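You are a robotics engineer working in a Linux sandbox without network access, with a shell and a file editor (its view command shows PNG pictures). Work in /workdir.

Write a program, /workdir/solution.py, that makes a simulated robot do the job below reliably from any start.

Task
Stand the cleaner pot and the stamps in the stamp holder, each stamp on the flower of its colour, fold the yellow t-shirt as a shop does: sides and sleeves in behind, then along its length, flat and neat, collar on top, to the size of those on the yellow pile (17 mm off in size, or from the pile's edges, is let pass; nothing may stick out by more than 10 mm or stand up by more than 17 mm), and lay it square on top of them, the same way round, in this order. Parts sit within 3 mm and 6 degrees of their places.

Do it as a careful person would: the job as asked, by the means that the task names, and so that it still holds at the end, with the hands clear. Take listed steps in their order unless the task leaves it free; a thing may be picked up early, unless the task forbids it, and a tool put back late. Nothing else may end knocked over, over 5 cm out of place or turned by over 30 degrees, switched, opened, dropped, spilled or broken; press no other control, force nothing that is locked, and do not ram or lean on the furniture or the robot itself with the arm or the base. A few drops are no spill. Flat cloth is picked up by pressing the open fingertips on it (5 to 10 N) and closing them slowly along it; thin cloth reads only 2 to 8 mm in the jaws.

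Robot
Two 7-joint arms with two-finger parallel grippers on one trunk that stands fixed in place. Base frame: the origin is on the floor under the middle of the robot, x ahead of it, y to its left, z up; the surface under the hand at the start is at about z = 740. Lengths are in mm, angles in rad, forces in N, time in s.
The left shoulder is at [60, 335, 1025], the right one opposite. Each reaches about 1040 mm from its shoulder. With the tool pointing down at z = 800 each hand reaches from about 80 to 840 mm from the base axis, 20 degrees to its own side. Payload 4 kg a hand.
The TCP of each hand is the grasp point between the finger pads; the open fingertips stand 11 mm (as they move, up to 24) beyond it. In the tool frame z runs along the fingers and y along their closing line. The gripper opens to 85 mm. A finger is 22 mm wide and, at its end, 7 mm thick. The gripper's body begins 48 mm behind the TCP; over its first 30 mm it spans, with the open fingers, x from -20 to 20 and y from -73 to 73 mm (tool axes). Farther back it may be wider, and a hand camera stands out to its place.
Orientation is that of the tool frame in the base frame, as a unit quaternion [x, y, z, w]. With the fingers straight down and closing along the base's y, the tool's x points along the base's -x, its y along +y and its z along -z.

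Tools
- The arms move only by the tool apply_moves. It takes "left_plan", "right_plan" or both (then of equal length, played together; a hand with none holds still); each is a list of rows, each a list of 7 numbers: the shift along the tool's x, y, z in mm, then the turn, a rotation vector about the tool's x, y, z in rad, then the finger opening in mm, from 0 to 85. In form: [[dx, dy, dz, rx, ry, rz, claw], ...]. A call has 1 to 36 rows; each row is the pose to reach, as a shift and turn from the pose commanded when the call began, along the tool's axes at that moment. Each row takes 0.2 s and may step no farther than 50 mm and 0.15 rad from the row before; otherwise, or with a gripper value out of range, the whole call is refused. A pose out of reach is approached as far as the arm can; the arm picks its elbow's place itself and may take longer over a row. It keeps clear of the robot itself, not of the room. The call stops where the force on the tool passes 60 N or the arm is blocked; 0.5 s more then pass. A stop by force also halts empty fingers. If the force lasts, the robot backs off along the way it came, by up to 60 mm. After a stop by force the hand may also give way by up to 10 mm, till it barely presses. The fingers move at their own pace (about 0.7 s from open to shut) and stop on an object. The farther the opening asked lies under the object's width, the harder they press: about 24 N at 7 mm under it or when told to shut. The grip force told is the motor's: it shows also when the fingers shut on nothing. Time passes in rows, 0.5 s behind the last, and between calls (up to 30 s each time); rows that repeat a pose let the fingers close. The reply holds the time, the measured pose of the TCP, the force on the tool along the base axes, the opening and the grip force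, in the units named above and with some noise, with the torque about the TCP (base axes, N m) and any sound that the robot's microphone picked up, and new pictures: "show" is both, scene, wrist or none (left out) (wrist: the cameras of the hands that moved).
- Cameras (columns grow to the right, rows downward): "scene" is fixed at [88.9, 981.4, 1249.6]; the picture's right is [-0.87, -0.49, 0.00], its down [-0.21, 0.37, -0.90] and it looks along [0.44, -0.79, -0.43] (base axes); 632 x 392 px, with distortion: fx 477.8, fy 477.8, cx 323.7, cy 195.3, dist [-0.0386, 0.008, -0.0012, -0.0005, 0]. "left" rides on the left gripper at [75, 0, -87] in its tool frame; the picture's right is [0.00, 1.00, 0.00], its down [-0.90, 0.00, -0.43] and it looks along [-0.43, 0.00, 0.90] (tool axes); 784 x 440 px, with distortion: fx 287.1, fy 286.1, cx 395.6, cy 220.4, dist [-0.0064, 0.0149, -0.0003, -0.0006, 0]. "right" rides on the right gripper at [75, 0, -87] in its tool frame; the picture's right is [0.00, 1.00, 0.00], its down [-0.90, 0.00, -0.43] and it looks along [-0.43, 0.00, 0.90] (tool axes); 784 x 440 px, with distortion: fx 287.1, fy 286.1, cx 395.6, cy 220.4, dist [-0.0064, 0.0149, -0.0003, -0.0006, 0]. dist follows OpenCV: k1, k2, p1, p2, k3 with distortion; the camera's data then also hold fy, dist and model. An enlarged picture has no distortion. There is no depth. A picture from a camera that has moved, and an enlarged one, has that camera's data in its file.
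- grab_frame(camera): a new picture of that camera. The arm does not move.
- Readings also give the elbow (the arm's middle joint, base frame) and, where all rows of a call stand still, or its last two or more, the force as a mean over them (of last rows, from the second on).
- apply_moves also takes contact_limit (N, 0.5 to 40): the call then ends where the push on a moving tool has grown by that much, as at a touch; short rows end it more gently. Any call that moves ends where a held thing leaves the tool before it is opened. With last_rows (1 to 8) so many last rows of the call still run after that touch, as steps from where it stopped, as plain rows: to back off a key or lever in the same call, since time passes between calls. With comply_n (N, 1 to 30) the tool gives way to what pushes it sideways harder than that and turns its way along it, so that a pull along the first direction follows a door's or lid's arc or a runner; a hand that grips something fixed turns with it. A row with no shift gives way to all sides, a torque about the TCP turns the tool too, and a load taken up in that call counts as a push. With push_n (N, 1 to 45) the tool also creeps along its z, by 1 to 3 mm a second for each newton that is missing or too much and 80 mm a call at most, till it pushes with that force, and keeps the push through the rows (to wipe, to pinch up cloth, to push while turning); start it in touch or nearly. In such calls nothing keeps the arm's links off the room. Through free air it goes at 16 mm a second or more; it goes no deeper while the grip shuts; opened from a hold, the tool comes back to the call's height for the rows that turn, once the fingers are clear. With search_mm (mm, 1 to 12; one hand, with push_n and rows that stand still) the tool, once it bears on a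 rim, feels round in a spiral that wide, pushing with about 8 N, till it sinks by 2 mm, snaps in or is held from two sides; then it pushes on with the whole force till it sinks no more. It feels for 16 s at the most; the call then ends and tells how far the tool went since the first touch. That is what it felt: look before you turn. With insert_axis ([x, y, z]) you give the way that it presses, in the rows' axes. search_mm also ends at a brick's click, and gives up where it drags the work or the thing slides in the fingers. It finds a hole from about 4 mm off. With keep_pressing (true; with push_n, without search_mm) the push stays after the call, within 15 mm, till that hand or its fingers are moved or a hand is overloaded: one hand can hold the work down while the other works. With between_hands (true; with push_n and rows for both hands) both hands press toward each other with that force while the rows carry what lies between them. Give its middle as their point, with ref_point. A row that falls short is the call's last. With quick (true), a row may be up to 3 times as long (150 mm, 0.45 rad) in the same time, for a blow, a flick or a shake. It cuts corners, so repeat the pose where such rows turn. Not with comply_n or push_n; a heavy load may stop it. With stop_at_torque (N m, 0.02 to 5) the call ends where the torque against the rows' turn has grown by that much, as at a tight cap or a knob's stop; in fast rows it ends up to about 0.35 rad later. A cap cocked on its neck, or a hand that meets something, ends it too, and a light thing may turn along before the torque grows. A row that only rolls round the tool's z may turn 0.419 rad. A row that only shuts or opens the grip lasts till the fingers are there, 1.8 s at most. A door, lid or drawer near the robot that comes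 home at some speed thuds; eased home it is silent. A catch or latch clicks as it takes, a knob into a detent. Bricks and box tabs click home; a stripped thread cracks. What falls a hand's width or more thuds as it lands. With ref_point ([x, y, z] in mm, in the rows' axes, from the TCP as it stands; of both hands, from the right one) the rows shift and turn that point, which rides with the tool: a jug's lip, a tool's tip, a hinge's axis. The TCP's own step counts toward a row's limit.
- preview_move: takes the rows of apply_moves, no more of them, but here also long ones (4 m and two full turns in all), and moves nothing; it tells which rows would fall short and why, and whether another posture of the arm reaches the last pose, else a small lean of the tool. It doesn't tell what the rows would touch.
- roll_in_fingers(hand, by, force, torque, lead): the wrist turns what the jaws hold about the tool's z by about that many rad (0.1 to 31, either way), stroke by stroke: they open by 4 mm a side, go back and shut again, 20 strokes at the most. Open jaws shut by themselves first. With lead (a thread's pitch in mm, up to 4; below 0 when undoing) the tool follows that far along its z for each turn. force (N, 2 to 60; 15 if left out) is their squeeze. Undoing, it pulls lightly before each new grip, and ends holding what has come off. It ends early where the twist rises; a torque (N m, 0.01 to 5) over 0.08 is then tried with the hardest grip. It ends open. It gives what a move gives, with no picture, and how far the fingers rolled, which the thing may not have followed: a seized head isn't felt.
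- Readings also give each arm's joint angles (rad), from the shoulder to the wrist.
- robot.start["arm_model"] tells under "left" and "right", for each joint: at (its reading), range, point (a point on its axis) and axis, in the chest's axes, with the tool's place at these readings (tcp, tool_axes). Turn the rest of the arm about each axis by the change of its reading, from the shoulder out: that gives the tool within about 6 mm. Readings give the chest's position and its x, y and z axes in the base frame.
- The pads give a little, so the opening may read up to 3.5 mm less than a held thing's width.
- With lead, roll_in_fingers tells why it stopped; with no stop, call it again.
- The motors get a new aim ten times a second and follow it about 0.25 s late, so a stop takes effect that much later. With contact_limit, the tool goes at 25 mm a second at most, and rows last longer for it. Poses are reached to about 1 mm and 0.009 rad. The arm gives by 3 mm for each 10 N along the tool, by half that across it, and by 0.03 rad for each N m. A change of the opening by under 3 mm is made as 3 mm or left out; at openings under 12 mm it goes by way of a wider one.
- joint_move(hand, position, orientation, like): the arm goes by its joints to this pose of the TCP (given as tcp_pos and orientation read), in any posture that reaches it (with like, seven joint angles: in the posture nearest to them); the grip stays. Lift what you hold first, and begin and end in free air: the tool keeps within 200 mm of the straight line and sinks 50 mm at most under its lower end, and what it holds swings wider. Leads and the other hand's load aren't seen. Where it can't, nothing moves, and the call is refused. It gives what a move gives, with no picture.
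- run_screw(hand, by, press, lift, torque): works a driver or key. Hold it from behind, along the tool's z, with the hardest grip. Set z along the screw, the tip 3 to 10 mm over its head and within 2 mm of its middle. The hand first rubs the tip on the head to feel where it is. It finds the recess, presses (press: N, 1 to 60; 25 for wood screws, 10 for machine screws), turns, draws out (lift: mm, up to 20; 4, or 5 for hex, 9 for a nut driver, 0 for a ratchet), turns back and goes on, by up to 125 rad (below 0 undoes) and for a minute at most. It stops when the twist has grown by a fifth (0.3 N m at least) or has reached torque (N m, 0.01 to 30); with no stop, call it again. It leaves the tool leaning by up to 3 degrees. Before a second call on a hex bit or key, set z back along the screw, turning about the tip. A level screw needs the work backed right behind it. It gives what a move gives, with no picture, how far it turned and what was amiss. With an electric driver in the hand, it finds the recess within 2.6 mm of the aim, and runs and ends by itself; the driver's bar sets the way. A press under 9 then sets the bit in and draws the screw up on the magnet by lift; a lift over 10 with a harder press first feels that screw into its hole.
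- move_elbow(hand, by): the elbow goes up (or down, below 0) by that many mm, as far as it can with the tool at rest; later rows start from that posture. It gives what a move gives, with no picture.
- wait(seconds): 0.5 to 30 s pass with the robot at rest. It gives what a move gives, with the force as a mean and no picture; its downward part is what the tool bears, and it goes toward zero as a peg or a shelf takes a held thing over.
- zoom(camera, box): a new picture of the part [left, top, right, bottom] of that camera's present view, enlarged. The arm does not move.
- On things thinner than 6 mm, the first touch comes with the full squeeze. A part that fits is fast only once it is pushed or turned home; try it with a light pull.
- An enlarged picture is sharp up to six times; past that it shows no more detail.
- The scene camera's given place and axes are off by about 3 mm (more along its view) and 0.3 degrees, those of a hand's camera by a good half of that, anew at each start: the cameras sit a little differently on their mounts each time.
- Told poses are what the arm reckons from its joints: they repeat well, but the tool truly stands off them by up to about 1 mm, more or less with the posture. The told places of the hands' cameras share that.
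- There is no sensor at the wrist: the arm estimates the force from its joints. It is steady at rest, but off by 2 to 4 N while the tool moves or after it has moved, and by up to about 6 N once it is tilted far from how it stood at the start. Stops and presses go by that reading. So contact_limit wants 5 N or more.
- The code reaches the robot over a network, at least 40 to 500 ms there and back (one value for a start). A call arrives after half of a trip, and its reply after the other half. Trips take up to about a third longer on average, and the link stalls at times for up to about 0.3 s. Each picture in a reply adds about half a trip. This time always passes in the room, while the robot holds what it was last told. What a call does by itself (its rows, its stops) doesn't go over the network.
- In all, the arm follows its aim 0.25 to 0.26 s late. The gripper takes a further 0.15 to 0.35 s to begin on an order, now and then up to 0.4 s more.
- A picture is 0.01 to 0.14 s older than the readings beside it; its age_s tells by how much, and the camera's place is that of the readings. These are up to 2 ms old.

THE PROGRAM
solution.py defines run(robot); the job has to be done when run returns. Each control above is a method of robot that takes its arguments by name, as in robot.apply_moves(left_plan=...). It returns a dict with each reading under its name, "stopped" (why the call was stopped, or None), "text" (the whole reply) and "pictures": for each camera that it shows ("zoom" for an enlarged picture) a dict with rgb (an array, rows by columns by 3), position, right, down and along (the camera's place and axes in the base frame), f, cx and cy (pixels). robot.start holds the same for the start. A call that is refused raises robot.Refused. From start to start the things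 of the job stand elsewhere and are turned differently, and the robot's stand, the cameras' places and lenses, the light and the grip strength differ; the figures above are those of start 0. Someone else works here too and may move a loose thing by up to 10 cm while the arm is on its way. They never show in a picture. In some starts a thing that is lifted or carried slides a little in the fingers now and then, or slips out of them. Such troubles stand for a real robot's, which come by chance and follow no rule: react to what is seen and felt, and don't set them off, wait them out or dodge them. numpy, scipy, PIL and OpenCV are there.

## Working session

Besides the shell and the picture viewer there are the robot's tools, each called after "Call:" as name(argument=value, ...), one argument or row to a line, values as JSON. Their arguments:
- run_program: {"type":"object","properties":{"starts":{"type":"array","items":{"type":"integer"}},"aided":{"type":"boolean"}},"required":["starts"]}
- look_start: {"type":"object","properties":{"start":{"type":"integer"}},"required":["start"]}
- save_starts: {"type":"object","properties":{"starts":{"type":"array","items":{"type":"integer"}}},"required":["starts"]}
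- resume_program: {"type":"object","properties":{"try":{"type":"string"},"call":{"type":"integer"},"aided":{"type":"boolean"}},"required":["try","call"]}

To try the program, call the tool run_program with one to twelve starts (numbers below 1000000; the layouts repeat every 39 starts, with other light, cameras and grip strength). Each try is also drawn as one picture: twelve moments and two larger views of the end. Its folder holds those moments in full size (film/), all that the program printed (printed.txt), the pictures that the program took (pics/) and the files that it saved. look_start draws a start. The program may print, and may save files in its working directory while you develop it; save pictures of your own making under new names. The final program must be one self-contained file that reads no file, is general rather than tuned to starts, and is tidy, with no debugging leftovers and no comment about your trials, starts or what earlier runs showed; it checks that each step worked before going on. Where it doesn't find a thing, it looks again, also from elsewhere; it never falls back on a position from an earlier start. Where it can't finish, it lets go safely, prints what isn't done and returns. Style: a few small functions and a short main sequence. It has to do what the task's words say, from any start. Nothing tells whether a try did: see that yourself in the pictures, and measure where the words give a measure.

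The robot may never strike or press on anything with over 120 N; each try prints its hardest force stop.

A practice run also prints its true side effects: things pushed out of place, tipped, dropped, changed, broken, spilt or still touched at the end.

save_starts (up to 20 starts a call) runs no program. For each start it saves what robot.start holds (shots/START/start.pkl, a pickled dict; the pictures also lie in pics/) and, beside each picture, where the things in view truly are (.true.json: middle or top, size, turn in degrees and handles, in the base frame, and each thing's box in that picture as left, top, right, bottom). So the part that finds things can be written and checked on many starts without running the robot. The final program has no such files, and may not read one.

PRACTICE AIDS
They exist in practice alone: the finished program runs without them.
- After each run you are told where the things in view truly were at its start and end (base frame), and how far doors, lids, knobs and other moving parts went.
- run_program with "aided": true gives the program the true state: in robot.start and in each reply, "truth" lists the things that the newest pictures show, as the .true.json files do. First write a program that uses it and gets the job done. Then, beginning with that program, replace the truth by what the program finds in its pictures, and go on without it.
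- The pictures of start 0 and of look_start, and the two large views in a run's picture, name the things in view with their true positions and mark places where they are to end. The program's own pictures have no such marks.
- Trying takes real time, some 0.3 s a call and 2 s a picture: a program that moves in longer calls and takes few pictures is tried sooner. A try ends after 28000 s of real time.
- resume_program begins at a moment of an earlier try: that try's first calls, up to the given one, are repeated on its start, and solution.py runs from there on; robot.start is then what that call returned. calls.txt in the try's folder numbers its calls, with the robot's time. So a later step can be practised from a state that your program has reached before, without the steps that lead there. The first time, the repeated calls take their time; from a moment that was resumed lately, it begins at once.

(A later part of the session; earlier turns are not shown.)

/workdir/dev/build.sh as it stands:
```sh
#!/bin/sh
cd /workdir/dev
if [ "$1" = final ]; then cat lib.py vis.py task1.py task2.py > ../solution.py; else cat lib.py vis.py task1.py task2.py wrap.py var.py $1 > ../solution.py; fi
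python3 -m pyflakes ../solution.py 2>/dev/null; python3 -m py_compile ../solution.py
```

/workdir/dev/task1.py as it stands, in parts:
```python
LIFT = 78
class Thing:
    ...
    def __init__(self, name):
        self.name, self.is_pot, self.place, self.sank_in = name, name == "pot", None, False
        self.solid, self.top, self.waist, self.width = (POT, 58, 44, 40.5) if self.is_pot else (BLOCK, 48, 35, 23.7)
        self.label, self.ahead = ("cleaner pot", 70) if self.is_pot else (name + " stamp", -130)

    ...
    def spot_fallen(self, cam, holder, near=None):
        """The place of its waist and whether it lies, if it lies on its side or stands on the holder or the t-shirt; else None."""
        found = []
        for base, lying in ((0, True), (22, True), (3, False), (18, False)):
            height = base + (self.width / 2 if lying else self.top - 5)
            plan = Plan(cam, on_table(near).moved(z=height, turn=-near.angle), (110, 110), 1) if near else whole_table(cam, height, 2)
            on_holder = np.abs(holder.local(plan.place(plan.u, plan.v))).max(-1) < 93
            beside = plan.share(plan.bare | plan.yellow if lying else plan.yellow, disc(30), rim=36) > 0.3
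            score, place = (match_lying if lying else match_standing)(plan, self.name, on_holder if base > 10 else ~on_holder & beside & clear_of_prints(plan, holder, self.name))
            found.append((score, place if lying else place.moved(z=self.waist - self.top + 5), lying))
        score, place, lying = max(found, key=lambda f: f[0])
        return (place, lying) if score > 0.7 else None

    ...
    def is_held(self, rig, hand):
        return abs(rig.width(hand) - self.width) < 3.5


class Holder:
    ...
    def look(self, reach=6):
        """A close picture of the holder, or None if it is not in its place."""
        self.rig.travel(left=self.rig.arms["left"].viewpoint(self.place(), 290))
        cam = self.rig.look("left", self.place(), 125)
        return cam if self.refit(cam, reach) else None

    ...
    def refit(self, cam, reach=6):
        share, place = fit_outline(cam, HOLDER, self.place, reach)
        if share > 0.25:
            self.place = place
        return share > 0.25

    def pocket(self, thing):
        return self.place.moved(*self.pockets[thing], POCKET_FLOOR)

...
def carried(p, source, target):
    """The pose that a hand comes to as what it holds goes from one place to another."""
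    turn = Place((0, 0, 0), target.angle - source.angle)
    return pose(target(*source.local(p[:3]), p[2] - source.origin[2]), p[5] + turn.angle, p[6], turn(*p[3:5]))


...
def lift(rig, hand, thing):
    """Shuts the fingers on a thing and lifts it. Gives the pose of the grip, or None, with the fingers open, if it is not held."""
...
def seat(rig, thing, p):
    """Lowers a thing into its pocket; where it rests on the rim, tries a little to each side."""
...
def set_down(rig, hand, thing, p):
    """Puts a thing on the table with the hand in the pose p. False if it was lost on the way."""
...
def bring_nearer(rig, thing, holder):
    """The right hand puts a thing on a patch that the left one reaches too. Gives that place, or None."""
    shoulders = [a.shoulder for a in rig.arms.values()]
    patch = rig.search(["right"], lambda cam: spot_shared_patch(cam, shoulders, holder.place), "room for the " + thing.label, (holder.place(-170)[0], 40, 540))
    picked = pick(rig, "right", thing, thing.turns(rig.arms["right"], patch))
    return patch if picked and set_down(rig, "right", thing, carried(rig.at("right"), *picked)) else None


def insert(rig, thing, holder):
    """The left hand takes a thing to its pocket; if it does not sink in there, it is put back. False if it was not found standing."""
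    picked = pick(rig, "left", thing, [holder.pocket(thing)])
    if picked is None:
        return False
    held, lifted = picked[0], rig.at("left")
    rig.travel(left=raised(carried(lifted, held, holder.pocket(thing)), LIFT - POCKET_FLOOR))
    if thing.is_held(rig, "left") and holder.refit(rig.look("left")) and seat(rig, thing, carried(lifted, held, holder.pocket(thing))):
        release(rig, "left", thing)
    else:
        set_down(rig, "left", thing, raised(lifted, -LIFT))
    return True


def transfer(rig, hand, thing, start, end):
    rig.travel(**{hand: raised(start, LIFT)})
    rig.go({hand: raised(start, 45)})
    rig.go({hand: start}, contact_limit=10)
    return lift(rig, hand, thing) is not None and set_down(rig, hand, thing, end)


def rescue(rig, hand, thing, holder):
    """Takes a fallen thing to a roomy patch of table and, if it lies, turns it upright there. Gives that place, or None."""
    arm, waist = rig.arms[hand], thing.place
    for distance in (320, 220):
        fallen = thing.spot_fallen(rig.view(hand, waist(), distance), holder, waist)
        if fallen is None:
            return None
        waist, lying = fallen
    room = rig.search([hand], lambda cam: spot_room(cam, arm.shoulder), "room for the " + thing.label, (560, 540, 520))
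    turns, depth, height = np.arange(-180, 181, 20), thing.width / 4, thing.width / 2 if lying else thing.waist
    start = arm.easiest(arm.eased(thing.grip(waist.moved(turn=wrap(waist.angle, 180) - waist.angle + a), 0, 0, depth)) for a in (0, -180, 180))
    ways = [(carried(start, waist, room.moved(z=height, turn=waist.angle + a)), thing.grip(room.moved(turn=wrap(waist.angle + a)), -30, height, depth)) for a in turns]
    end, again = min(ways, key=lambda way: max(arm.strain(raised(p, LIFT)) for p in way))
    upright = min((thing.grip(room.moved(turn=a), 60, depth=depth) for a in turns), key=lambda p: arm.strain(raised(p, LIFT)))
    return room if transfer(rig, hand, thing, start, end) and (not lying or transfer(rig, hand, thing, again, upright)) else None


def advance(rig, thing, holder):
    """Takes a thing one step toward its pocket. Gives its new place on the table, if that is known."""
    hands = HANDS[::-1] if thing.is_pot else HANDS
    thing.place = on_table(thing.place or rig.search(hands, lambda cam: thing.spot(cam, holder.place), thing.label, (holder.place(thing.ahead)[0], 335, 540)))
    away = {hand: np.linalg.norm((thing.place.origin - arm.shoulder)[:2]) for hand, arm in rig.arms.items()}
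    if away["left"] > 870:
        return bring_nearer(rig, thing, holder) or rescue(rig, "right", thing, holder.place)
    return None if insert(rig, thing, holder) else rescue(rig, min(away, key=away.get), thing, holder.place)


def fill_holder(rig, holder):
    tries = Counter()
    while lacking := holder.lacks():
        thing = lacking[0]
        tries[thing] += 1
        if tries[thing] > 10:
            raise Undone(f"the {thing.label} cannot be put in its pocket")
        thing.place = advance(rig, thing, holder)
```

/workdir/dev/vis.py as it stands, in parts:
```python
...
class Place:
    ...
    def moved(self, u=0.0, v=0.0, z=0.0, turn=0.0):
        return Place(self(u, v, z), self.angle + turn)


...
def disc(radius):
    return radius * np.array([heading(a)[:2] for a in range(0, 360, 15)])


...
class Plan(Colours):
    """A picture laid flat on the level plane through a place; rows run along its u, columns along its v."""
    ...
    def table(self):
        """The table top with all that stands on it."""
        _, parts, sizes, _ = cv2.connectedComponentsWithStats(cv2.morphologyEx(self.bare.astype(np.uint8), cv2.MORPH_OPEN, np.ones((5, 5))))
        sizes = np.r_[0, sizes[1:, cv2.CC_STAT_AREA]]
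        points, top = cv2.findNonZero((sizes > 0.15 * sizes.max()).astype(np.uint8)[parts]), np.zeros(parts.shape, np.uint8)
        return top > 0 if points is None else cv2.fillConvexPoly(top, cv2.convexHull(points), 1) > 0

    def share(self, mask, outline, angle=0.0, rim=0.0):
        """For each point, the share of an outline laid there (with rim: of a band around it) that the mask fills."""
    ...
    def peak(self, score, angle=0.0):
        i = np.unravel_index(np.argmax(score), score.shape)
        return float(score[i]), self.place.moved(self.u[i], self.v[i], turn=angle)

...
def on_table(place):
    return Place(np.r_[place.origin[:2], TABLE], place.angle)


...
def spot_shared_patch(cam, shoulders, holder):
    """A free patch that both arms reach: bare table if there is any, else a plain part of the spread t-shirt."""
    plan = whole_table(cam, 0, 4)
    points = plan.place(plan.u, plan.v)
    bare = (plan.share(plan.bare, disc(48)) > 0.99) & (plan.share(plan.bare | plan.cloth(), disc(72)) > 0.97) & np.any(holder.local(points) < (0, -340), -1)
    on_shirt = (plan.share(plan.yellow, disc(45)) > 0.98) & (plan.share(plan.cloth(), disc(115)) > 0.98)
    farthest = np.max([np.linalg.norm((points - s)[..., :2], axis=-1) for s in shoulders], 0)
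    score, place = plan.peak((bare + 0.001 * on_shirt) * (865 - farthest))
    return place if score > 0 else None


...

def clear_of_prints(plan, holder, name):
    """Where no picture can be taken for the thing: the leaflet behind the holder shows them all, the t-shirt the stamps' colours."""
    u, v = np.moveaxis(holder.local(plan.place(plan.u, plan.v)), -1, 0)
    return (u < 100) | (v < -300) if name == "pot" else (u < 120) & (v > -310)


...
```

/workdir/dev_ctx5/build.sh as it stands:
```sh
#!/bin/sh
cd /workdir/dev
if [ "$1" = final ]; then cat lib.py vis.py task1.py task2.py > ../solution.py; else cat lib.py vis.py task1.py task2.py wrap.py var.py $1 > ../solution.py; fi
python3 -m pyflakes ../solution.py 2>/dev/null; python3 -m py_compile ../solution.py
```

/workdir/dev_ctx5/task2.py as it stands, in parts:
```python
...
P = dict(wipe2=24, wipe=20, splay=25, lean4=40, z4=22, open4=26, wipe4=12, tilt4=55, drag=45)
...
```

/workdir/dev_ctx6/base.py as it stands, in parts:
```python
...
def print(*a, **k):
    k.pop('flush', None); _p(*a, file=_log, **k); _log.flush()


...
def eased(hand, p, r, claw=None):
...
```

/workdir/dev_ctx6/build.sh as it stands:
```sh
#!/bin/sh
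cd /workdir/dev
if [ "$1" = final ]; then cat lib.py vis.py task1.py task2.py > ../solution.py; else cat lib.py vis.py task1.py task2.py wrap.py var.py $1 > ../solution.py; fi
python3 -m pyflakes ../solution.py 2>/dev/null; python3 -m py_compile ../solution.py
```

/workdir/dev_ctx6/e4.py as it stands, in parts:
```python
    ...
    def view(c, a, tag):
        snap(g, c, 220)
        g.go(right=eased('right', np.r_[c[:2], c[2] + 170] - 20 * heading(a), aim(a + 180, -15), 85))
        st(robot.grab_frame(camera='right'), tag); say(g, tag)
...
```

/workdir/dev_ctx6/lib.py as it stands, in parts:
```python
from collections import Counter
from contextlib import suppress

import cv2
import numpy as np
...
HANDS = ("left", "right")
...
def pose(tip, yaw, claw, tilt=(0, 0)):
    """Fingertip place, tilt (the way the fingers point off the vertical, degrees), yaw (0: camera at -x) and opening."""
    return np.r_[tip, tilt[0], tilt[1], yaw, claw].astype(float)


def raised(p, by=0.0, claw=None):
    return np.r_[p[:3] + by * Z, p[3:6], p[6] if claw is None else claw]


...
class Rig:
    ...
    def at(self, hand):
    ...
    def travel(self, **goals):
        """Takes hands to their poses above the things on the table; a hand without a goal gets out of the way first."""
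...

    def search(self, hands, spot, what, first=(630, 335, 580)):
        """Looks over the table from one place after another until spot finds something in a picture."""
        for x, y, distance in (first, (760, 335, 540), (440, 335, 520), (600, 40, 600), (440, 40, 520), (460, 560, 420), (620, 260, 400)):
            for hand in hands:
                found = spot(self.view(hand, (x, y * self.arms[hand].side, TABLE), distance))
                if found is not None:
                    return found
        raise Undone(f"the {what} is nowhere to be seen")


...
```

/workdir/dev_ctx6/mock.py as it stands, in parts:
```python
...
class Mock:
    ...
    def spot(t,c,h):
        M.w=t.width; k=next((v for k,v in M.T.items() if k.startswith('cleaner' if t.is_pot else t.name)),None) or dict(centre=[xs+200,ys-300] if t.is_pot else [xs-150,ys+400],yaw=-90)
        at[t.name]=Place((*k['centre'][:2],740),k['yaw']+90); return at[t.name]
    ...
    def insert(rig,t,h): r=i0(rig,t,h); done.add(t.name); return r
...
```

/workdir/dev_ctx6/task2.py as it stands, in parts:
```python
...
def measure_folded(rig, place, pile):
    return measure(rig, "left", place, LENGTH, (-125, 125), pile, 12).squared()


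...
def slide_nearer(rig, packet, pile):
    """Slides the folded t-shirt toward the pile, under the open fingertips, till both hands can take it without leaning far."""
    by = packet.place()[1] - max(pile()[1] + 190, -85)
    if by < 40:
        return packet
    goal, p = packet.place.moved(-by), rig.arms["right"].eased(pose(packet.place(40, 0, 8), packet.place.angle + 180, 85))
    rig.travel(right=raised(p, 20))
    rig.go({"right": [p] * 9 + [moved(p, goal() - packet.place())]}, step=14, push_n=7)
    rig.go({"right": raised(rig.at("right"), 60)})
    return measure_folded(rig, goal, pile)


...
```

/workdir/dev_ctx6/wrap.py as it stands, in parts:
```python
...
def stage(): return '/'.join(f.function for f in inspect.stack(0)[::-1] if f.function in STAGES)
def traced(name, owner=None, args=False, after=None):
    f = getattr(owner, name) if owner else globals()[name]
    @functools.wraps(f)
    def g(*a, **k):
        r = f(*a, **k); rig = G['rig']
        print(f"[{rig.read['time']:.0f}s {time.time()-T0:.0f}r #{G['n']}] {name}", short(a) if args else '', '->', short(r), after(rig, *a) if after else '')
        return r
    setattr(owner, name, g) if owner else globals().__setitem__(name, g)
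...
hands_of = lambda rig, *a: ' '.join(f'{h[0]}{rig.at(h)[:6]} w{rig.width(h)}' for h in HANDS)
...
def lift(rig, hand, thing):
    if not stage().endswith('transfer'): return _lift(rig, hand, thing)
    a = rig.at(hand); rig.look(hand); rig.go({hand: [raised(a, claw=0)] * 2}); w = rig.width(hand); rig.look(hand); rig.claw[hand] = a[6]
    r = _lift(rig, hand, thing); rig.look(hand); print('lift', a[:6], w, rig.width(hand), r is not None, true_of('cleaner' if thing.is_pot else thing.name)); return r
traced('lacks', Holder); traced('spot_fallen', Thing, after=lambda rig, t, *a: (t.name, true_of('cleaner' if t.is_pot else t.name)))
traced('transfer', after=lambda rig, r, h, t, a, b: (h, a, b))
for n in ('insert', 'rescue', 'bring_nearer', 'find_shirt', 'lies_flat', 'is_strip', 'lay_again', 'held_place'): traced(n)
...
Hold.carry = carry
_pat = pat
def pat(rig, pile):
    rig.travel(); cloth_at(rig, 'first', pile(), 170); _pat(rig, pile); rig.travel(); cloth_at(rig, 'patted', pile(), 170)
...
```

View /workdir/viz/s.png

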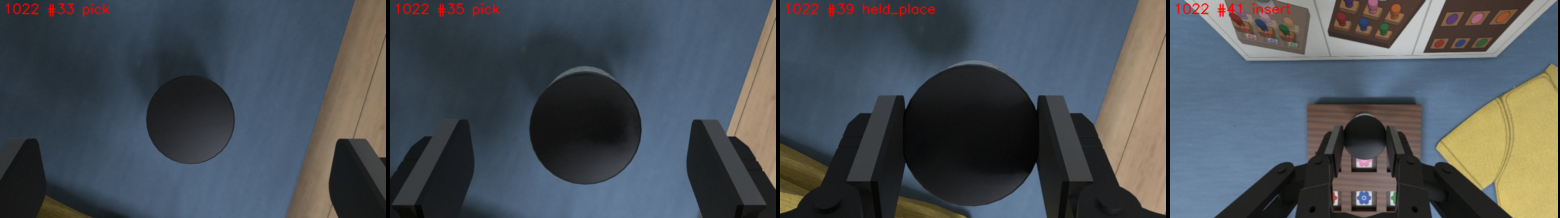

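```bash
cd /workdir; python3 - <<'E'
def sub(f,*pairs):
    s=open(f).read()
    for a,b in zip(pairs[::2],pairs[1::2]):
        assert s.count(a)==1,(f,a,s.count(a)); s=s.replace(a,b)
    open(f,'w').write(s)
open('dev/sub.py','w').write('''def sub(f,*pairs):
    f='/workdir/dev/'+f+'.py'; s=open(f).read()
    for a,b in zip(pairs[::2],pairs[1::2]):
        assert s.count(a)==1,(f,a,s.count(a)); s=s.replace(a,b)
    open(f,'w').write(s)
def between(f,a,b):
    s=open('/workdir/dev/'+f+'.py').read(); i=s.index(a); return s[i:s.index(b,i)]
''')
exec(open('dev/sub.py').read())
sub('lib',between('lib','    def search(','            for hand in hands'),'''    def search(self, hands, spot, what, first=(630, 335, 580), skip=0):
        """Looks over the table from one place after another until spot finds something in a picture."""
        places = first, (760, 335, 540), (440, 335, 520), (600, 40, 600), (440, 40, 520), (460, 560, 420), (620, 260, 400)
        for x, y, distance in np.roll(places, -skip, 0):
''')
sub('vis','def clear_of_prints(','''def spot_clearing(cam, near):
    plan = Plan(cam, on_table(near), (130, 130), 2)
    return plan.peak(plan.share(plan.bare, disc(70)) * (np.hypot(plan.u, plan.v) < 45))[1]


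def clear_of_prints(''',
'(865 - farthest)','(840 - farthest)')
sub('task1','''self.name, self.is_pot, self.place, self.sank_in = name, name == "pot", None, False''',
'''self.name, self.is_pot = name, name == "pot"
        self.place, self.sank_in, self.searches = None, False, count()''',
'''            beside = plan.share(plan.bare | plan.yellow if lying else plan.yellow, disc(30), rim=36) > 0.3
''','''            beside = (plan.share(plan.bare | plan.yellow if lying else plan.yellow, disc(30), rim=36) > 0.3) & (plan.share(plan.table(), disc(20)) > 0.3)
''',
'''    if thing.is_held(rig, "left") and holder.refit(rig.look("left")) and seat(rig, thing, carried(lifted, held, holder.pocket(thing))):
''','''    thing.sank_in = thing.is_held(rig, "left") and holder.refit(rig.look("left")) and seat(rig, thing, carried(lifted, held, holder.pocket(thing)))
    if thing.sank_in:
''',
between('task1','def transfer(','def rescue('),'''def reach_round(rig, hand, p):
    """Lowers the open fingers round a thing. False if they land on something."""
    rig.travel(**{hand: raised(p, LIFT)})
    rig.go({hand: raised(p, 45)})
    rig.go({hand: p}, contact_limit=10)
    return rig.at(hand)[2] < p[2] + 8


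def drag(rig, hand, p, by, force):
    """Slides what lies under the fingertips along the table."""
    rig.travel(**{hand: raised(p, 20)})
    rig.go({hand: [p] * 9 + [moved(p, by)]}, step=14, push_n=force)
    rig.go({hand: raised(rig.at(hand), 60)})


''',
'''        fallen = thing.spot_fallen(rig.view(hand, waist(), distance), holder, waist)
''','''        cam = rig.view(hand, waist(), distance)
        fallen = thing.spot_fallen(cam, holder, waist)
''',
'''    return room if transfer(rig, hand, thing, start, end) and (not lying or transfer(rig, hand, thing, again, upright)) else None
''','''    for source, target in [(start, end), (again, upright)][:1 + lying]:
        if not reach_round(rig, hand, source) and lying and source is start:
            drag(rig, hand, arm.eased(pose(waist(z=height + 2), 180, 0)), spot_clearing(cam, waist)() - on_table(waist)(), 5)
            return on_table(waist)
        if lift(rig, hand, thing) is None or not set_down(rig, hand, thing, target):
            return None
    return room
''',
between('task1','    hands = HANDS[::-1]','def fill_holder'),'''    hands, first, thing.sank_in = HANDS[::-1] if thing.is_pot else HANDS, (holder.place(thing.ahead)[0], 335, 540), False
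    thing.place = on_table(thing.place or rig.search(hands, lambda cam: thing.spot(cam, holder.place), thing.label, first, next(thing.searches)))
    away = {hand: np.linalg.norm((thing.place.origin - arm.shoulder)[:2]) for hand, arm in rig.arms.items()}
    if away["left"] > 870:
        return bring_nearer(rig, thing, holder) or rescue(rig, "right", thing, holder.place)
    return thing.place if insert(rig, thing, holder) else rescue(rig, min(away, key=away.get), thing, holder.place)


''','tries[thing] > 10','tries[thing] > 14')
sub('lib','from contextlib import suppress\n','from contextlib import suppress\nfrom itertools import count\n')
sub('task2',between('task2','    goal, p = packet.place.moved(-by)','    return measure_folded(rig, goal'),'''    goal = packet.place.moved(-by)
    drag(rig, "right", rig.arms["right"].eased(pose(packet.place(40, 0, 8), packet.place.angle + 180, 85)), goal() - packet.place(), 7)
''')
sub('wrap',"if not stage().endswith('transfer')","if not stage().endswith('rescue')","traced('transfer', after=lambda rig, r, h, t, a, b: (h, a, b))","traced('reach_round', after=lambda rig, r, h, a: (h, a, rig.at(h)[2] - a[2])); traced('drag', after=lambda rig, r, h, a, by, f: (h, a, by))",
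"_pat = pat\n",'''def pile_now(rig, tag):
    if not P.get('watch') or 'stack' not in stage(): return
    rig.robot.grab_frame(camera='scene'); T = G.pop('truth', None) or []
    print('watch', tag, [t['centre'][:2] for t in T if t['name'].startswith('folded')], np.array(rig.read['left_ft_force']), np.array(rig.read['right_ft_force']), hands_of(rig))
_go = Rig.go
def go(rig, ways, *a, **k):
    if P.get('watch') and 'stack' in stage() and 'pile' in G and np.linalg.norm(np.atleast_2d(list(ways.values())[0])[-1][:2] - G['pile']()[:2]) < 200 and 'carry' not in stage():
        ways = {h: np.atleast_2d(w) for h, w in ways.items()}; n = len(next(iter(ways.values())))
        for a_, b_ in ([(0, 8), (8, 14), (14, 17), (17, 20)] if n == 20 else [(0, n)]):
            r = _go(rig, {h: w[a_:b_] for h, w in ways.items()}, *a, **k); pile_now(rig, f'{list(ways)} {a_}:{b_}')
        return r
    return _go(rig, ways, *a, **k)
Rig.go = go
_pat = pat
''')
E
cat > dev/var.py <<'E'
VAR = {n: dict(stereo=1, watch=n in (23, 12, 35, 36, 24)) for n in range(39)}
E
sh dev/build.sh; cat dev/mock.py | head -30; python3 -c "
print([(s,s%39) for s in (359,378,1022,1024,1054,1068,1021,1036,1057,1004,1049,1019,374,1037,1076,1026,1065)])"
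```

```text
"""Kinematic dry run (vision replaced by truth, no physics): exceptions, strain, hand spacing. mock.py N.. ; env PILE=dx,dy,angle"""
import sys,os,json,inspect,collections
sys.path.insert(0,'/workdir/dev'); os.chdir('/tmp')
exec(''.join(open(f'/workdir/dev/{f}.py').read() for f in ('lib','vis','task1','task2')))
from common import load
np.set_printoptions(precision=0,suppress=True,linewidth=200)
PILES={1:(558,-306,-18),3:(495,-541,23),6:(512,-522,14),10:(475,-477,-8),11:(499,-545,-22),14:(534,-474,7),16:(489,-556,15),12:(612,-565,22),27:(571,-552,-18),4:(575,-456),8:(415,-313),9:(455,-300),17:(519,-502,-8),18:(591,-323,15),21:(519,-497,-13),26:(427,-479,-9),32:(471,-427),34:(479,-421,-9),0:(490,-423),2:(499,-511),5:(414,-280,5),7:(490,-391,19),13:(629,-352,-13),15:(530,-450),23:(656,-569,15),24:(636,-485,-25),31:(501,-329),37:(564,-310),38:(479,-368)}
if os.path.exists('/workdir/dev/piles.json'): PILES.update({int(k):v for k,v in json.load(open('/workdir/dev/piles.json')).items()})
class Mock:
    class Refused(Exception): pass
    def __init__(s,n):
        s.start,s.T=load(n); s.lay=json.load(open('/workdir/dev/layouts.json'))[str(n)]; s.n=n
        s.r=dict(s.start,stopped=None,text=''); s.arms={h:Arm(s.start,h) for h in HANDS}; s.worst=collections.defaultdict(float); s.w=6; s.close={}
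    def set(s,h,p,R):
        s.r[h+'_tcp_pos']=list(p); s.r[h+'_orientation']=list(R.as_quat()); s.r[h+'_joint angles']=[0]*7
    def apply_moves(s,**k):
        where='/'.join(f.function for f in inspect.stack(0)[::-1][3:-1] if f.function not in('go','follow','run','fold_shirt','fill_holder','stand_in_holder','<genexpr>')); body={}
        for h in HANDS:
            rows=np.array(k.get(h+'_plan',[[0]*6+[s.r[h+'_width']]]*len(k.get('left_plan') or k['right_plan']))); assert len(rows)<=36
            d=np.diff(np.vstack([np.zeros(7),rows]),axis=0); assert np.linalg.norm(d[:,:3],axis=1).max()<=50.01,d
            R=Rotation.from_quat(s.r[h+'_orientation']); p=np.array(s.r[h+'_tcp_pos']); arm=s.arms[h]; body[h]=[]
            for r in rows:
                Q=R*Rotation.from_rotvec(r[3:6]); z=Q.apply(Z); c=p+R.apply(r[:3]); tilt=heading(bearing(z))*np.degrees(np.arccos(min(1,-z[2])))
                x=(Rotation.from_rotvec(np.radians([-tilt[1],tilt[0],0]))*Q).apply([-1,0,0]); P_=pose(c+24*z,bearing(x),0,tilt); P_[5]=arm.middle_yaw(P_)+wrap(P_[5]-arm.middle_yaw(P_))
                if h+'_plan' in k:
                    for key,v in (('strain',arm.strain(P_)-12),('roll',abs(wrap(P_[5]-arm.middle_yaw(P_)))-150),('tilt',np.hypot(*tilt[:2])-55)): s.worst[where,h,key]=max(s.worst[where,h,key],v)
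                body[h].append(c+Q.apply([(0,0,10),(0,30,-60),(0,-30,-60),(60,0,-95),(0,0,-120),(0,0,-180),(0,0,-240),(0,0,-309)]))
            if h+'_plan' in k: s.set(h,p+R.apply(rows[-1,:3]),R*Rotation.from_rotvec(rows[-1,3:6])); s.r[h+'_width']=max(s.w,rows[-1,6])
        if 'left_plan' in k: s.worst[where,'','wx']=max(s.worst[where,'','wx'],max(172-b[-1][0] if b[-1][1]<-100 else 0 for b in body['left']))
        rad=np.array([12,25,25,35,42,45,48,60])
[(359, 8), (378, 27), (1022, 8), (1024, 10), (1054, 1), (1068, 15), (1021, 7), (1036, 22), (1057, 4), (1004, 29), (1049, 35), (1019, 5), (374, 23), (1037, 23), (1076, 23), (1026, 12), (1065, 12)]
```

Call:
run_program(
  starts=[359,378,1022,1024,1054,1068,1021,1036,1057,374,1037,1026],
  aided=true,
)

```text
start 359: the program ran to its end; ended at 503 s after 259 calls; force stops 0; side effects: none; picture: runs/031_start359/film.png
truly, at the start (base frame, mm): red fabric stamp middle [445.0, 577.0, 764.0], turned -95.0 degrees; blue fabric stamp middle [391.0, 245.0, 764.0], turned -133.0 degrees; green fabric stamp middle [346.0, 413.0, 764.0], turned -51.0 degrees; purple fabric stamp middle [433.0, 495.0, 764.0], turned -89.0 degrees; pink fabric stamp middle [393.0, 314.0, 764.0], turned -69.0 degrees; orange fabric stamp middle [326.0, 301.0, 764.0], turned -8.0 degrees; cleaner pot middle [791.0, -247.0, 769.0], turned -76.0 degrees; yellow t-shirt middle [526.0, 1.0, 742.0], its own corners (two of the hem, then the upper outer ends) [[271.0, 129.0, 742.0], [323.0, -200.0, 742.0], [679.0, -230.0, 743.0], [600.0, 268.0, 743.0]], the middle of its top edge [726.0, 33.0, 742.0], 100% lying open; stamp holder middle [571.0, 400.0, 751.0], turned -90.0 degrees; leaflet middle [839.0, 390.0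, 873.0], turned -89.0 degrees; folded yellow t-shirt middle [415.0, -313.0, 771.0], turned -89.0 degrees; folded yellow t-shirt middle [414.0, -322.0, 750.0], turned -92.0 degrees
truly, at the end (base frame, mm): red fabric stamp middle [505.0, 458.0, 777.0], turned -90.0 degrees; blue fabric stamp middle [505.0, 400.0, 777.0], turned -90.0 degrees; green fabric stamp middle [505.0, 343.0, 777.0], turned -90.0 degrees; purple fabric stamp middle [572.0, 458.0, 777.0], turned -90.0 degrees; pink fabric stamp middle [572.0, 400.0, 777.0], turned -90.0 degrees; orange fabric stamp middle [571.0, 342.0, 777.0], turned -90.0 degrees; cleaner pot middle [633.0, 400.0, 782.0], turned 10.0 degrees; yellow t-shirt middle [405.0, -315.0, 792.0], its own corners (two of the hem, then the upper outer ends) [[482.0, -272.0, 788.0], [481.0, -339.0, 793.0], [444.0, -257.0, 791.0], [452.0, -362.0, 796.0]], the middle of its top edge [524.0, -326.0, 783.0], 28% lying open; stamp holder middle [571.0, 400.0, 751.0], turned -90.0 degrees; folded yellow t-shirt middle [415.0, -313.0, 771.0], turned -89.0 degrees; folded yellow t-shirt middle [414.0, -322.0, 750.0], turned -92.0 degrees

start 378: the program ran to its end; ended at 512 s after 254 calls; force stops 0; side effects: none; picture: runs/031_start378/film.png
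truly, at the start (base frame, mm): red fabric stamp middle [409.0, 368.0, 764.0], turned -95.0 degrees; blue fabric stamp middle [593.0, 109.0, 764.0], turned -2.0 degrees; green fabric stamp middle [410.0, 286.0, 764.0], turned 148.0 degrees; purple fabric stamp middle [593.0, 399.0, 764.0], turned -85.0 degrees; pink fabric stamp middle [398.0, 152.0, 764.0], turned -22.0 degrees; orange fabric stamp middle [533.0, 261.0, 764.0], turned -65.0 degrees; cleaner pot middle [865.0, -454.0, 769.0], turned 108.0 degrees; yellow t-shirt middle [626.0, -149.0, 742.0], its own corners (two of the hem, then the upper outer ends) [[371.0, -21.0, 742.0], [423.0, -350.0, 742.0], [779.0, -380.0, 743.0], [700.0, 118.0, 743.0]], the middle of its top edge [826.0, -117.0, 742.0], 100% lying open; stamp holder middle [671.0, 250.0, 751.0], turned -90.0 degrees; folded yellow t-shirt middle [571.0, -552.0, 771.0], turned -108.0 degrees; folded yellow t-shirt middle [567.0, -559.0, 750.0], turned -111.0 degrees
truly, at the end (base frame, mm): red fabric stamp middle [604.0, 309.0, 777.0], turned -90.0 degrees; blue fabric stamp middle [605.0, 250.0, 777.0], turned -90.0 degrees; green fabric stamp middle [604.0, 193.0, 777.0], turned 90.0 degrees; purple fabric stamp middle [670.0, 308.0, 777.0], turned -90.0 degrees; pink fabric stamp middle [670.0, 251.0, 777.0], turned -90.0 degrees; orange fabric stamp middle [670.0, 192.0, 777.0], turned -90.0 degrees; cleaner pot middle [732.0, 251.0, 782.0], turned -129.0 degrees; yellow t-shirt middle [564.0, -550.0, 792.0], its own corners (two of the hem, then the upper outer ends) [[660.0, -534.0, 786.0], [630.0, -598.0, 790.0], [616.0, -523.0, 789.0], [593.0, -602.0, 796.0]], the middle of its top edge [672.0, -583.0, 783.0], 29% lying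 open; folded yellow t-shirt middle [572.0, -552.0, 771.0], turned -108.0 degrees; folded yellow t-shirt middle [567.0, -559.0, 750.0], turned -111.0 degrees

start 1022: the program ran to its end; ended at 469 s after 259 calls; force stops 0; side effects: none; picture: runs/031_start1022/film.png
truly, at the start (base frame, mm): red fabric stamp middle [444.0, 577.0, 764.0], turned -95.0 degrees; blue fabric stamp middle [391.0, 245.0, 764.0], turned -133.0 degrees; green fabric stamp middle [346.0, 413.0, 764.0], turned -51.0 degrees; purple fabric stamp middle [433.0, 495.0, 764.0], turned -89.0 degrees; pink fabric stamp middle [393.0, 314.0, 764.0], turned -69.0 degrees; orange fabric stamp middle [326.0, 301.0, 764.0], turned -8.0 degrees; cleaner pot middle [791.0, -247.0, 769.0], turned -76.0 degrees; yellow t-shirt middle [526.0, 1.0, 742.0], its own corners (two of the hem, then the upper outer ends) [[271.0, 129.0, 742.0], [323.0, -200.0, 742.0], [679.0, -230.0, 743.0], [600.0, 268.0, 743.0]], the middle of its top edge [726.0, 33.0, 742.0], 100% lying open; stamp holder middle [571.0, 400.0, 751.0], turned -90.0 degrees; folded yellow t-shirt middle [415.0, -313.0, 771.0], turned -89.0 degrees; folded yellow t-shirt middle [414.0, -321.0, 750.0], turned -92.0 degrees
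truly, at the end (base frame, mm): red fabric stamp middle [505.0, 458.0, 777.0], turned -90.0 degrees; blue fabric stamp middle [505.0, 400.0, 777.0], turned -90.0 degrees; green fabric stamp middle [505.0, 342.0, 777.0], turned -90.0 degrees; purple fabric stamp middle [571.0, 458.0, 777.0], turned -90.0 degrees; pink fabric stamp middle [571.0, 401.0, 777.0], turned -90.0 degrees; orange fabric stamp middle [572.0, 343.0, 777.0], turned -90.0 degrees; cleaner pot middle [633.0, 401.0, 782.0], turned 7.0 degrees; yellow t-shirt middle [408.0, -312.0, 792.0], its own corners (two of the hem, then the upper outer ends) [[483.0, -278.0, 791.0], [489.0, -342.0, 790.0], [438.0, -271.0, 790.0], [459.0, -354.0, 796.0]], the middle of its top edge [524.0, -305.0, 783.0], 29% lying open; stamp holder middle [571.0, 400.0, 751.0], turned -90.0 degrees; folded yellow t-shirt middle [415.0, -313.0, 771.0], turned -89.0 degrees; folded yellow t-shirt middle [414.0, -321.0, 750.0], turned -92.0 degrees

start 1024: the program ran to its end; ended at 516 s after 243 calls; force stops 0; side effects: none; picture: runs/031_start1024/film.png
truly, at the start (base frame, mm): red fabric stamp middle [376.0, 505.0, 764.0], turned -51.0 degrees; blue fabric stamp middle [411.0, 181.0, 764.0], turned 60.0 degrees; green fabric stamp middle [346.0, 387.0, 764.0], turned -67.0 degrees; purple fabric stamp middle [523.0, 484.0, 764.0], turned -75.0 degrees; pink fabric stamp middle [323.0, 141.0, 764.0], turned -59.0 degrees; orange fabric stamp middle [403.0, 274.0, 764.0], turned -74.0 degrees; cleaner pot middle [567.0, -309.0, 769.0], turned 175.0 degrees; yellow t-shirt middle [526.0, -49.0, 742.0], its own corners (two of the hem, then the upper outer ends) [[271.0, 79.0, 742.0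], [323.0, -250.0, 742.0], [679.0, -280.0, 743.0], [600.0, 218.0, 743.0]], the middle of its top edge [726.0, -17.0, 742.0], 100% lying open; stamp holder middle [571.0, 350.0, 751.0], turned -90.0 degrees
truly, at the end (base frame, mm): red fabric stamp middle [505.0, 407.0, 777.0], turned -90.0 degrees; blue fabric stamp middle [506.0, 349.0, 777.0], turned 90.0 degrees; green fabric stamp middle [505.0, 292.0, 777.0], turned -90.0 degrees; purple fabric stamp middle [572.0, 407.0, 777.0], turned -89.0 degrees; pink fabric stamp middle [572.0, 350.0, 777.0], turned -90.0 degrees; orange fabric stamp middle [571.0, 293.0, 777.0], turned -90.0 degrees; cleaner pot middle [634.0, 350.0, 782.0], turned -133.0 degrees; yellow t-shirt middle [466.0, -488.0, 792.0], its own corners (two of the hem, then the upper outer ends) [[556.0, -478.0, 789.0], [544.0, -545.0, 793.0], [481.0, -448.0, 791.0], [504.0, -544.0, 798.0]], the middle of its top edge [578.0, -518.0, 783.0], 28% lying open; folded yellow t-shirt middle [475.0, -477.0, 771.0], turned -98.0 degrees; folded yellow t-shirt middle [472.0, -490.0, 750.0], turned -101.0 degrees; stamp holder middle [571.0, 350.0, 751.0], turned -90.0 degrees

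start 1054: the program ran to its end; ended at 562 s after 291 calls; force stops 0; side effects: none; picture: runs/031_start1054/film.png
truly, at the start (base frame, mm): red fabric stamp middle [552.0, 621.0, 764.0], turned -97.0 degrees; blue fabric stamp middle [535.0, 309.0, 764.0], turned -13.0 degrees; green fabric stamp middle [416.0, 479.0, 764.0], turned 108.0 degrees; purple fabric stamp middle [510.0, 553.0, 764.0], turned 53.0 degrees; pink fabric stamp middle [425.0, 325.0, 764.0], turned -80.0 degrees; orange fabric stamp middle [439.0, 386.0, 764.0], turned -85.0 degrees; cleaner pot middle [807.0, -294.0, 769.0], turned 95.0 degrees; yellow t-shirt middle [626.0, 51.0, 742.0], its own corners (two of the hem, then the upper outer ends) [[371.0, 179.0, 742.0], [423.0, -150.0, 742.0], [779.0, -181.0, 743.0], [700.0, 318.0, 743.0]], the middle of its top edge [826.0, 83.0, 742.0], 100% lying open; stamp holder middle [671.0, 450.0, 751.0], turned -90.0 degrees
truly, at the end (base frame, mm): red fabric stamp middle [606.0, 507.0, 777.0], turned -89.0 degrees; blue fabric stamp middle [606.0, 451.0, 777.0], turned -90.0 degrees; green fabric stamp middle [606.0, 393.0, 777.0], turned 90.0 degrees; purple fabric stamp middle [673.0, 509.0, 777.0], turned 90.0 degrees; pink fabric stamp middle [673.0, 450.0, 777.0], turned -90.0 degrees; orange fabric stamp middle [672.0, 392.0, 777.0], turned -90.0 degrees; cleaner pot middle [734.0, 450.0, 782.0], turned 168.0 degrees; yellow t-shirt middle [545.0, -292.0, 792.0], its own corners (two of the hem, then the upper outer ends) [[635.0, -275.0, 787.0], [611.0, -348.0, 791.0], [570.0, -255.0, 790.0], [579.0, -346.0, 795.0]], the middle of its top edge [660.0, -333.0, 783.0], 29% lying open; folded yellow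 t-shirt middle [558.0, -306.0, 771.0], turned -108.0 degrees; stamp holder middle [671.0, 450.0, 751.0], turned -90.0 degrees; folded yellow t-shirt middle [553.0, -312.0, 750.0], turned -111.0 degrees

start 1068: the program ran to its end; ended at 459 s after 259 calls; force stops 0; side effects: none; picture: runs/031_start1068/film.png
truly, at the start (base frame, mm): red fabric stamp middle [444.0, 487.0, 764.0], turned -73.0 degrees; blue fabric stamp middle [589.0, 193.0, 764.0], turned -150.0 degrees; green fabric stamp middle [424.0, 372.0, 764.0], turned -23.0 degrees; purple fabric stamp middle [493.0, 422.0, 764.0], turned -113.0 degrees; pink fabric stamp middle [394.0, 288.0, 764.0], turned -69.0 degrees; orange fabric stamp middle [498.0, 335.0, 764.0], turned -117.0 degrees; cleaner pot middle [727.0, -384.0, 769.0], turned 20.0 degrees; yellow t-shirt middle [626.0, -49.0, 742.0], its own corners (two of the hem, then the upper outer ends) [[371.0, 79.0, 742.0], [423.0, -250.0, 742.0], [779.0, -281.0, 743.0], [700.0, 218.0, 743.0]], the middle of its top edge [826.0, -17.0, 742.0], 100% lying open; stamp holder middle [671.0, 350.0, 751.0], turned -90.0 degrees
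truly, at the end (base frame, mm): red fabric stamp middle [605.0, 408.0, 777.0], turned -90.0 degrees; blue fabric stamp middle [606.0, 350.0, 777.0], turned -90.0 degrees; green fabric stamp middle [606.0, 292.0, 777.0], turned -90.0 degrees; purple fabric stamp middle [671.0, 409.0, 777.0], turned -90.0 degrees; pink fabric stamp middle [672.0, 351.0, 777.0], turned -90.0 degrees; orange fabric stamp middle [671.0, 293.0, 777.0], turned -90.0 degrees; cleaner pot middle [733.0, 350.0, 782.0], turned 104.0 degrees; yellow t-shirt middle [527.0, -453.0, 792.0], its own corners (two of the hem, then the upper outer ends) [[617.0, -422.0, 790.0], [607.0, -482.0, 792.0], [542.0, -409.0, 790.0], [568.0, -498.0, 795.0]], the middle of its top edge [640.0, -473.0, 783.0], 28% lying open; folded yellow t-shirt middle [530.0, -450.0, 771.0], turned -96.0 degrees; folded yellow t-shirt middle [527.0, -464.0, 750.0], turned -98.0 degrees; stamp holder middle [671.0, 350.0, 751.0], turned -90.0 degrees

start 1021: the program ran to its end; ended at 598 s after 268 calls; force stops 0; side effects: none; picture: runs/031_start1021/film.png
truly, at the start (base frame, mm): red fabric stamp middle [336.0, 517.0, 764.0], turned -72.0 degrees; blue fabric stamp middle [438.0, 221.0, 764.0], turned -109.0 degrees; green fabric stamp middle [393.0, 336.0, 764.0], turned 149.0 degrees; purple fabric stamp middle [343.0, 450.0, 764.0], turned -69.0 degrees; pink fabric stamp middle [311.0, 360.0, 764.0], turned -115.0 degrees; orange fabric stamp middle [436.0, 451.0, 764.0], turned -160.0 degrees; cleaner pot middle [744.0, -298.0, 769.0], turned -146.0 degrees; yellow t-shirt middle [526.0, 1.0, 742.0], its own corners (two of the hem, then the upper outer ends) [[271.0, 129.0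, 742.0], [323.0, -200.0, 742.0], [679.0, -230.0, 743.0], [600.0, 268.0, 743.0]], the middle of its top edge [726.0, 33.0, 742.0], 100% lying open; stamp holder middle [571.0, 400.0, 751.0], turned -90.0 degrees; leaflet middle [878.0, 448.0, 873.0], turned -91.0 degrees; folded yellow t-shirt middle [490.0, -391.0, 771.0], turned -71.0 degrees; folded yellow t-shirt middle [492.0, -396.0, 750.0], turned -74.0 degrees
truly, at the end (base frame, mm): red fabric stamp middle [505.0, 459.0, 777.0], turned -90.0 degrees; blue fabric stamp middle [506.0, 401.0, 777.0], turned -90.0 degrees; green fabric stamp middle [505.0, 342.0, 777.0], turned 90.0 degrees; purple fabric stamp middle [572.0, 458.0, 777.0], turned -89.0 degrees; pink fabric stamp middle [573.0, 400.0, 777.0], turned -89.0 degrees; orange fabric stamp middle [571.0, 343.0, 777.0], turned -90.0 degrees; cleaner pot middle [633.0, 401.0, 782.0], turned -58.0 degrees; yellow t-shirt middle [482.0, -393.0, 792.0], its own corners (two of the hem, then the upper outer ends) [[558.0, -332.0, 789.0], [579.0, -399.0, 791.0], [487.0, -367.0, 786.0], [536.0, -431.0, 795.0]], the middle of its top edge [586.0, -352.0, 783.0], 29% lying open; folded yellow t-shirt middle [490.0, -391.0, 771.0], turned -71.0 degrees; folded yellow t-shirt middle [492.0, -396.0, 750.0], turned -74.0 degrees; stamp holder middle [571.0, 400.0, 751.0], turned -90.0 degrees

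start 1036: the program ran to its end; ended at 630 s after 354 calls; force stops 0; side effects: none; picture: runs/031_start1036/film.png
truly, at the start (base frame, mm): red fabric stamp middle [307.0, 425.0, 764.0], turned -83.0 degrees; blue fabric stamp middle [351.0, 177.0, 764.0], turned -129.0 degrees; green fabric stamp middle [347.0, 365.0, 764.0], turned -4.0 degrees; purple fabric stamp middle [404.0, 471.0, 764.0], turned -122.0 degrees; pink fabric stamp middle [363.0, 269.0, 764.0], turned -74.0 degrees; orange fabric stamp middle [431.0, 282.0, 764.0], turned -117.0 degrees; cleaner pot middle [680.0, -334.0, 769.0], turned 74.0 degrees; yellow t-shirt middle [514.0, -46.0, 742.0], its own corners (two of the hem, then the upper outer ends) [[258.0, 80.0, 742.0], [314.0, -249.0, 742.0], [669.0, -276.0, 743.0], [585.0, 222.0, 743.0]], the middle of its top edge [714.0, -12.0, 742.0], 100% lying open; stamp holder middle [571.0, 350.0, 751.0], turned -90.0 degrees; folded yellow t-shirt middle [429.0, -470.0, 771.0], turned -83.0 degrees
truly, at the end (base frame, mm): red fabric stamp middle [504.0, 411.0, 777.0], turned -90.0 degrees; blue fabric stamp middle [504.0, 352.0, 777.0], turned -90.0 degrees; green fabric stamp middle [503.0, 294.0, 777.0], turned -90.0 degrees; purple fabric stamp middle [569.0, 411.0, 777.0], turned -90.0 degrees; pink fabric stamp middle [570.0, 352.0, 777.0], turned -90.0 degrees; orange fabric stamp middle [570.0, 295.0, 777.0], turned -90.0 degrees; cleaner pot middle [631.0, 352.0, 782.0], turned 149.0 degrees; yellow t-shirt middle [419.0, -473.0, 792.0], its own corners (two of the hem, then the upper outer ends) [[511.0, -419.0, 788.0], [514.0, -486.0, 792.0], [407.0, -450.0, 786.0], [463.0, -507.0, 797.0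]], the middle of its top edge [534.0, -463.0, 783.0], 29% lying open; folded yellow t-shirt middle [429.0, -470.0, 771.0], turned -83.0 degrees; folded yellow t-shirt middle [431.0, -475.0, 750.0], turned -86.0 degrees; stamp holder middle [569.0, 352.0, 751.0], turned -90.0 degrees

start 1057: the program ran to its end; ended at 450 s after 259 calls; force stops 0; side effects: none; picture: runs/031_start1057/film.png
truly, at the start (base frame, mm): red fabric stamp middle [401.0, 403.0, 764.0], turned -86.0 degrees; blue fabric stamp middle [425.0, 159.0, 764.0], turned -100.0 degrees; green fabric stamp middle [417.0, 335.0, 764.0], turned -52.0 degrees; purple fabric stamp middle [488.0, 391.0, 764.0], turned -159.0 degrees; pink fabric stamp middle [427.0, 251.0, 764.0], turned 51.0 degrees; orange fabric stamp middle [535.0, 279.0, 764.0], turned -125.0 degrees; cleaner pot middle [792.0, -491.0, 769.0], turned -177.0 degrees; yellow t-shirt middle [626.0, -99.0, 742.0], its own corners (two of the hem, then the upper outer ends) [[371.0, 29.0, 742.0], [423.0, -300.0, 742.0], [779.0, -331.0, 743.0], [700.0, 168.0, 743.0]], the middle of its top edge [826.0, -67.0, 742.0], 100% lying open; stamp holder middle [671.0, 300.0, 751.0], turned -90.0 degrees; leaflet middle [906.0, 339.0, 873.0], turned -91.0 degrees
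truly, at the end (base frame, mm): red fabric stamp middle [605.0, 358.0, 777.0], turned -90.0 degrees; blue fabric stamp middle [604.0, 300.0, 777.0], turned -90.0 degrees; green fabric stamp middle [605.0, 243.0, 777.0], turned -90.0 degrees; purple fabric stamp middle [671.0, 359.0, 777.0], turned -90.0 degrees; pink fabric stamp middle [671.0, 300.0, 777.0], turned 90.0 degrees; orange fabric stamp middle [671.0, 242.0, 777.0], turned -90.0 degrees; cleaner pot middle [732.0, 301.0, 782.0], turned -91.0 degrees; yellow t-shirt middle [569.0, -462.0, 792.0], its own corners (two of the hem, then the upper outer ends) [[660.0, -423.0, 790.0], [647.0, -478.0, 790.0], [595.0, -415.0, 790.0], [610.0, -508.0, 795.0]], the middle of its top edge [682.0, -465.0, 783.0], 28% lying open; folded yellow t-shirt middle [576.0, -456.0, 771.0], turned -90.0 degrees; folded yellow t-shirt middle [574.0, -465.0, 750.0], turned -93.0 degrees

start 374: the program ran to its end; ended at 459 s after 266 calls; force stops 0; side effects: none; picture: runs/031_start374/film.png
truly, at the start (base frame, mm): red fabric stamp middle [536.0, 365.0, 764.0], turned -83.0 degrees; blue fabric stamp middle [565.0, 86.0, 764.0], turned -121.0 degrees; green fabric stamp middle [600.0, 184.0, 764.0], turned -78.0 degrees; purple fabric stamp middle [540.0, 253.0, 764.0], turned -110.0 degrees; pink fabric stamp middle [502.0, 136.0, 764.0], turned -56.0 degrees; orange fabric stamp middle [621.0, 302.0, 764.0], turned -112.0 degrees; cleaner pot middle [769.0, -400.0, 769.0], turned -130.0 degrees; yellow t-shirt middle [726.0, -149.0, 742.0], its own corners (two of the hem, then the upper outer ends) [[471.0, -21.0, 742.0], [523.0, -350.0, 742.0], [879.0, -381.0, 743.0], [800.0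, 118.0, 743.0]], the middle of its top edge [926.0, -118.0, 742.0], 100% lying open; stamp holder middle [771.0, 250.0, 751.0], turned -90.0 degrees; folded yellow t-shirt middle [656.0, -569.0, 771.0], turned -75.0 degrees
truly, at the end (base frame, mm): red fabric stamp middle [705.0, 307.0, 777.0], turned -90.0 degrees; blue fabric stamp middle [705.0, 250.0, 777.0], turned -90.0 degrees; green fabric stamp middle [705.0, 192.0, 777.0], turned -90.0 degrees; purple fabric stamp middle [771.0, 308.0, 777.0], turned -90.0 degrees; pink fabric stamp middle [772.0, 251.0, 777.0], turned -90.0 degrees; orange fabric stamp middle [771.0, 192.0, 777.0], turned -90.0 degrees; cleaner pot middle [833.0, 251.0, 782.0], turned -66.0 degrees; yellow t-shirt middle [648.0, -581.0, 794.0], its own corners (two of the hem, then the upper outer ends) [[728.0, -515.0, 785.0], [736.0, -593.0, 791.0], [622.0, -551.0, 791.0], [694.0, -624.0, 803.0]], the middle of its top edge [758.0, -557.0, 792.0], 28% lying open; folded yellow t-shirt middle [656.0, -569.0, 771.0], turned -75.0 degrees; folded yellow t-shirt middle [658.0, -571.0, 750.0], turned -77.0 degrees

start 1037: the program ran to its end; ended at 723 s after 396 calls; force stops 0; side effects: none; picture: runs/031_start1037/film.png
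truly, at the start (base frame, mm): red fabric stamp middle [536.0, 365.0, 764.0], turned -83.0 degrees; blue fabric stamp middle [565.0, 86.0, 764.0], turned -121.0 degrees; green fabric stamp middle [600.0, 184.0, 764.0], turned -78.0 degrees; purple fabric stamp middle [540.0, 253.0, 764.0], turned -110.0 degrees; pink fabric stamp middle [502.0, 136.0, 764.0], turned -56.0 degrees; orange fabric stamp middle [621.0, 302.0, 764.0], turned -112.0 degrees; cleaner pot middle [769.0, -400.0, 769.0], turned -130.0 degrees; yellow t-shirt middle [726.0, -149.0, 742.0], its own corners (two of the hem, then the upper outer ends) [[471.0, -21.0, 742.0], [523.0, -350.0, 742.0], [879.0, -381.0, 743.0], [800.0, 118.0, 743.0]], the middle of its top edge [926.0, -118.0, 742.0], 100% lying open; stamp holder middle [771.0, 250.0, 751.0], turned -90.0 degrees
truly, at the end (base frame, mm): red fabric stamp middle [705.0, 308.0, 777.0], turned -90.0 degrees; blue fabric stamp middle [706.0, 250.0, 777.0], turned -90.0 degrees; green fabric stamp middle [705.0, 193.0, 777.0], turned -90.0 degrees; purple fabric stamp middle [771.0, 309.0, 777.0], turned -90.0 degrees; pink fabric stamp middle [771.0, 251.0, 777.0], turned -90.0 degrees; orange fabric stamp middle [771.0, 193.0, 777.0], turned -90.0 degrees; cleaner pot middle [833.0, 250.0, 782.0], turned -65.0 degrees; yellow t-shirt middle [646.0, -576.0, 792.0], its own corners (two of the hem, then the upper outer ends) [[708.0, -513.0, 784.0], [724.0, -587.0, 788.0], [649.0, -528.0, 791.0], [708.0, -614.0, 797.0]], the middle of its top edge [756.0, -548.0, 783.0], 29% lying open; folded yellow t-shirt middle [657.0, -569.0, 771.0], turned -75.0 degrees; folded yellow t-shirt middle [659.0, -571.0, 750.0], turned -77.0 degrees

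start 1026: the program ran to its end; ended at 603 s after 287 calls; force stops 0; side effects: none; picture: runs/031_start1026/film.png
truly, at the start (base frame, mm): red fabric stamp middle [464.0, 371.0, 764.0], turned -66.0 degrees; blue fabric stamp middle [610.0, 96.0, 764.0], turned -108.0 degrees; green fabric stamp middle [456.0, 277.0, 764.0], turned 168.0 degrees; purple fabric stamp middle [538.0, 344.0, 764.0], turned -127.0 degrees; pink fabric stamp middle [545.0, 129.0, 764.0], turned 82.0 degrees; orange fabric stamp middle [472.0, 121.0, 764.0], turned -124.0 degrees; cleaner pot middle [908.0, -477.0, 769.0], turned -176.0 degrees; yellow t-shirt middle [676.0, -149.0, 742.0], its own corners (two of the hem, then the upper outer ends) [[421.0, -21.0, 742.0], [473.0, -350.0, 742.0], [829.0, -381.0, 743.0], [750.0, 118.0, 743.0]], the middle of its top edge [876.0, -117.0, 742.0], 100% lying open; stamp holder middle [721.0, 250.0, 751.0], turned -90.0 degrees
truly, at the end (base frame, mm): red fabric stamp middle [655.0, 308.0, 777.0], turned -90.0 degrees; blue fabric stamp middle [656.0, 250.0, 777.0], turned -90.0 degrees; green fabric stamp middle [656.0, 192.0, 777.0], turned 90.0 degrees; purple fabric stamp middle [721.0, 309.0, 777.0], turned -90.0 degrees; pink fabric stamp middle [721.0, 250.0, 777.0], turned 90.0 degrees; orange fabric stamp middle [721.0, 192.0, 777.0], turned -90.0 degrees; cleaner pot middle [782.0, 249.0, 782.0], turned -103.0 degrees; yellow t-shirt middle [598.0, -570.0, 793.0], its own corners (two of the hem, then the upper outer ends) [[664.0, -506.0, 788.0], [687.0, -572.0, 792.0], [572.0, -588.0, 795.0], [655.0, -589.0, 798.0]], the middle of its top edge [713.0, -526.0, 783.0], 30% lying open;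 folded yellow t-shirt middle [613.0, -565.0, 771.0], turned -68.0 degrees; folded yellow t-shirt middle [614.0, -572.0, 750.0], turned -71.0 degrees
```

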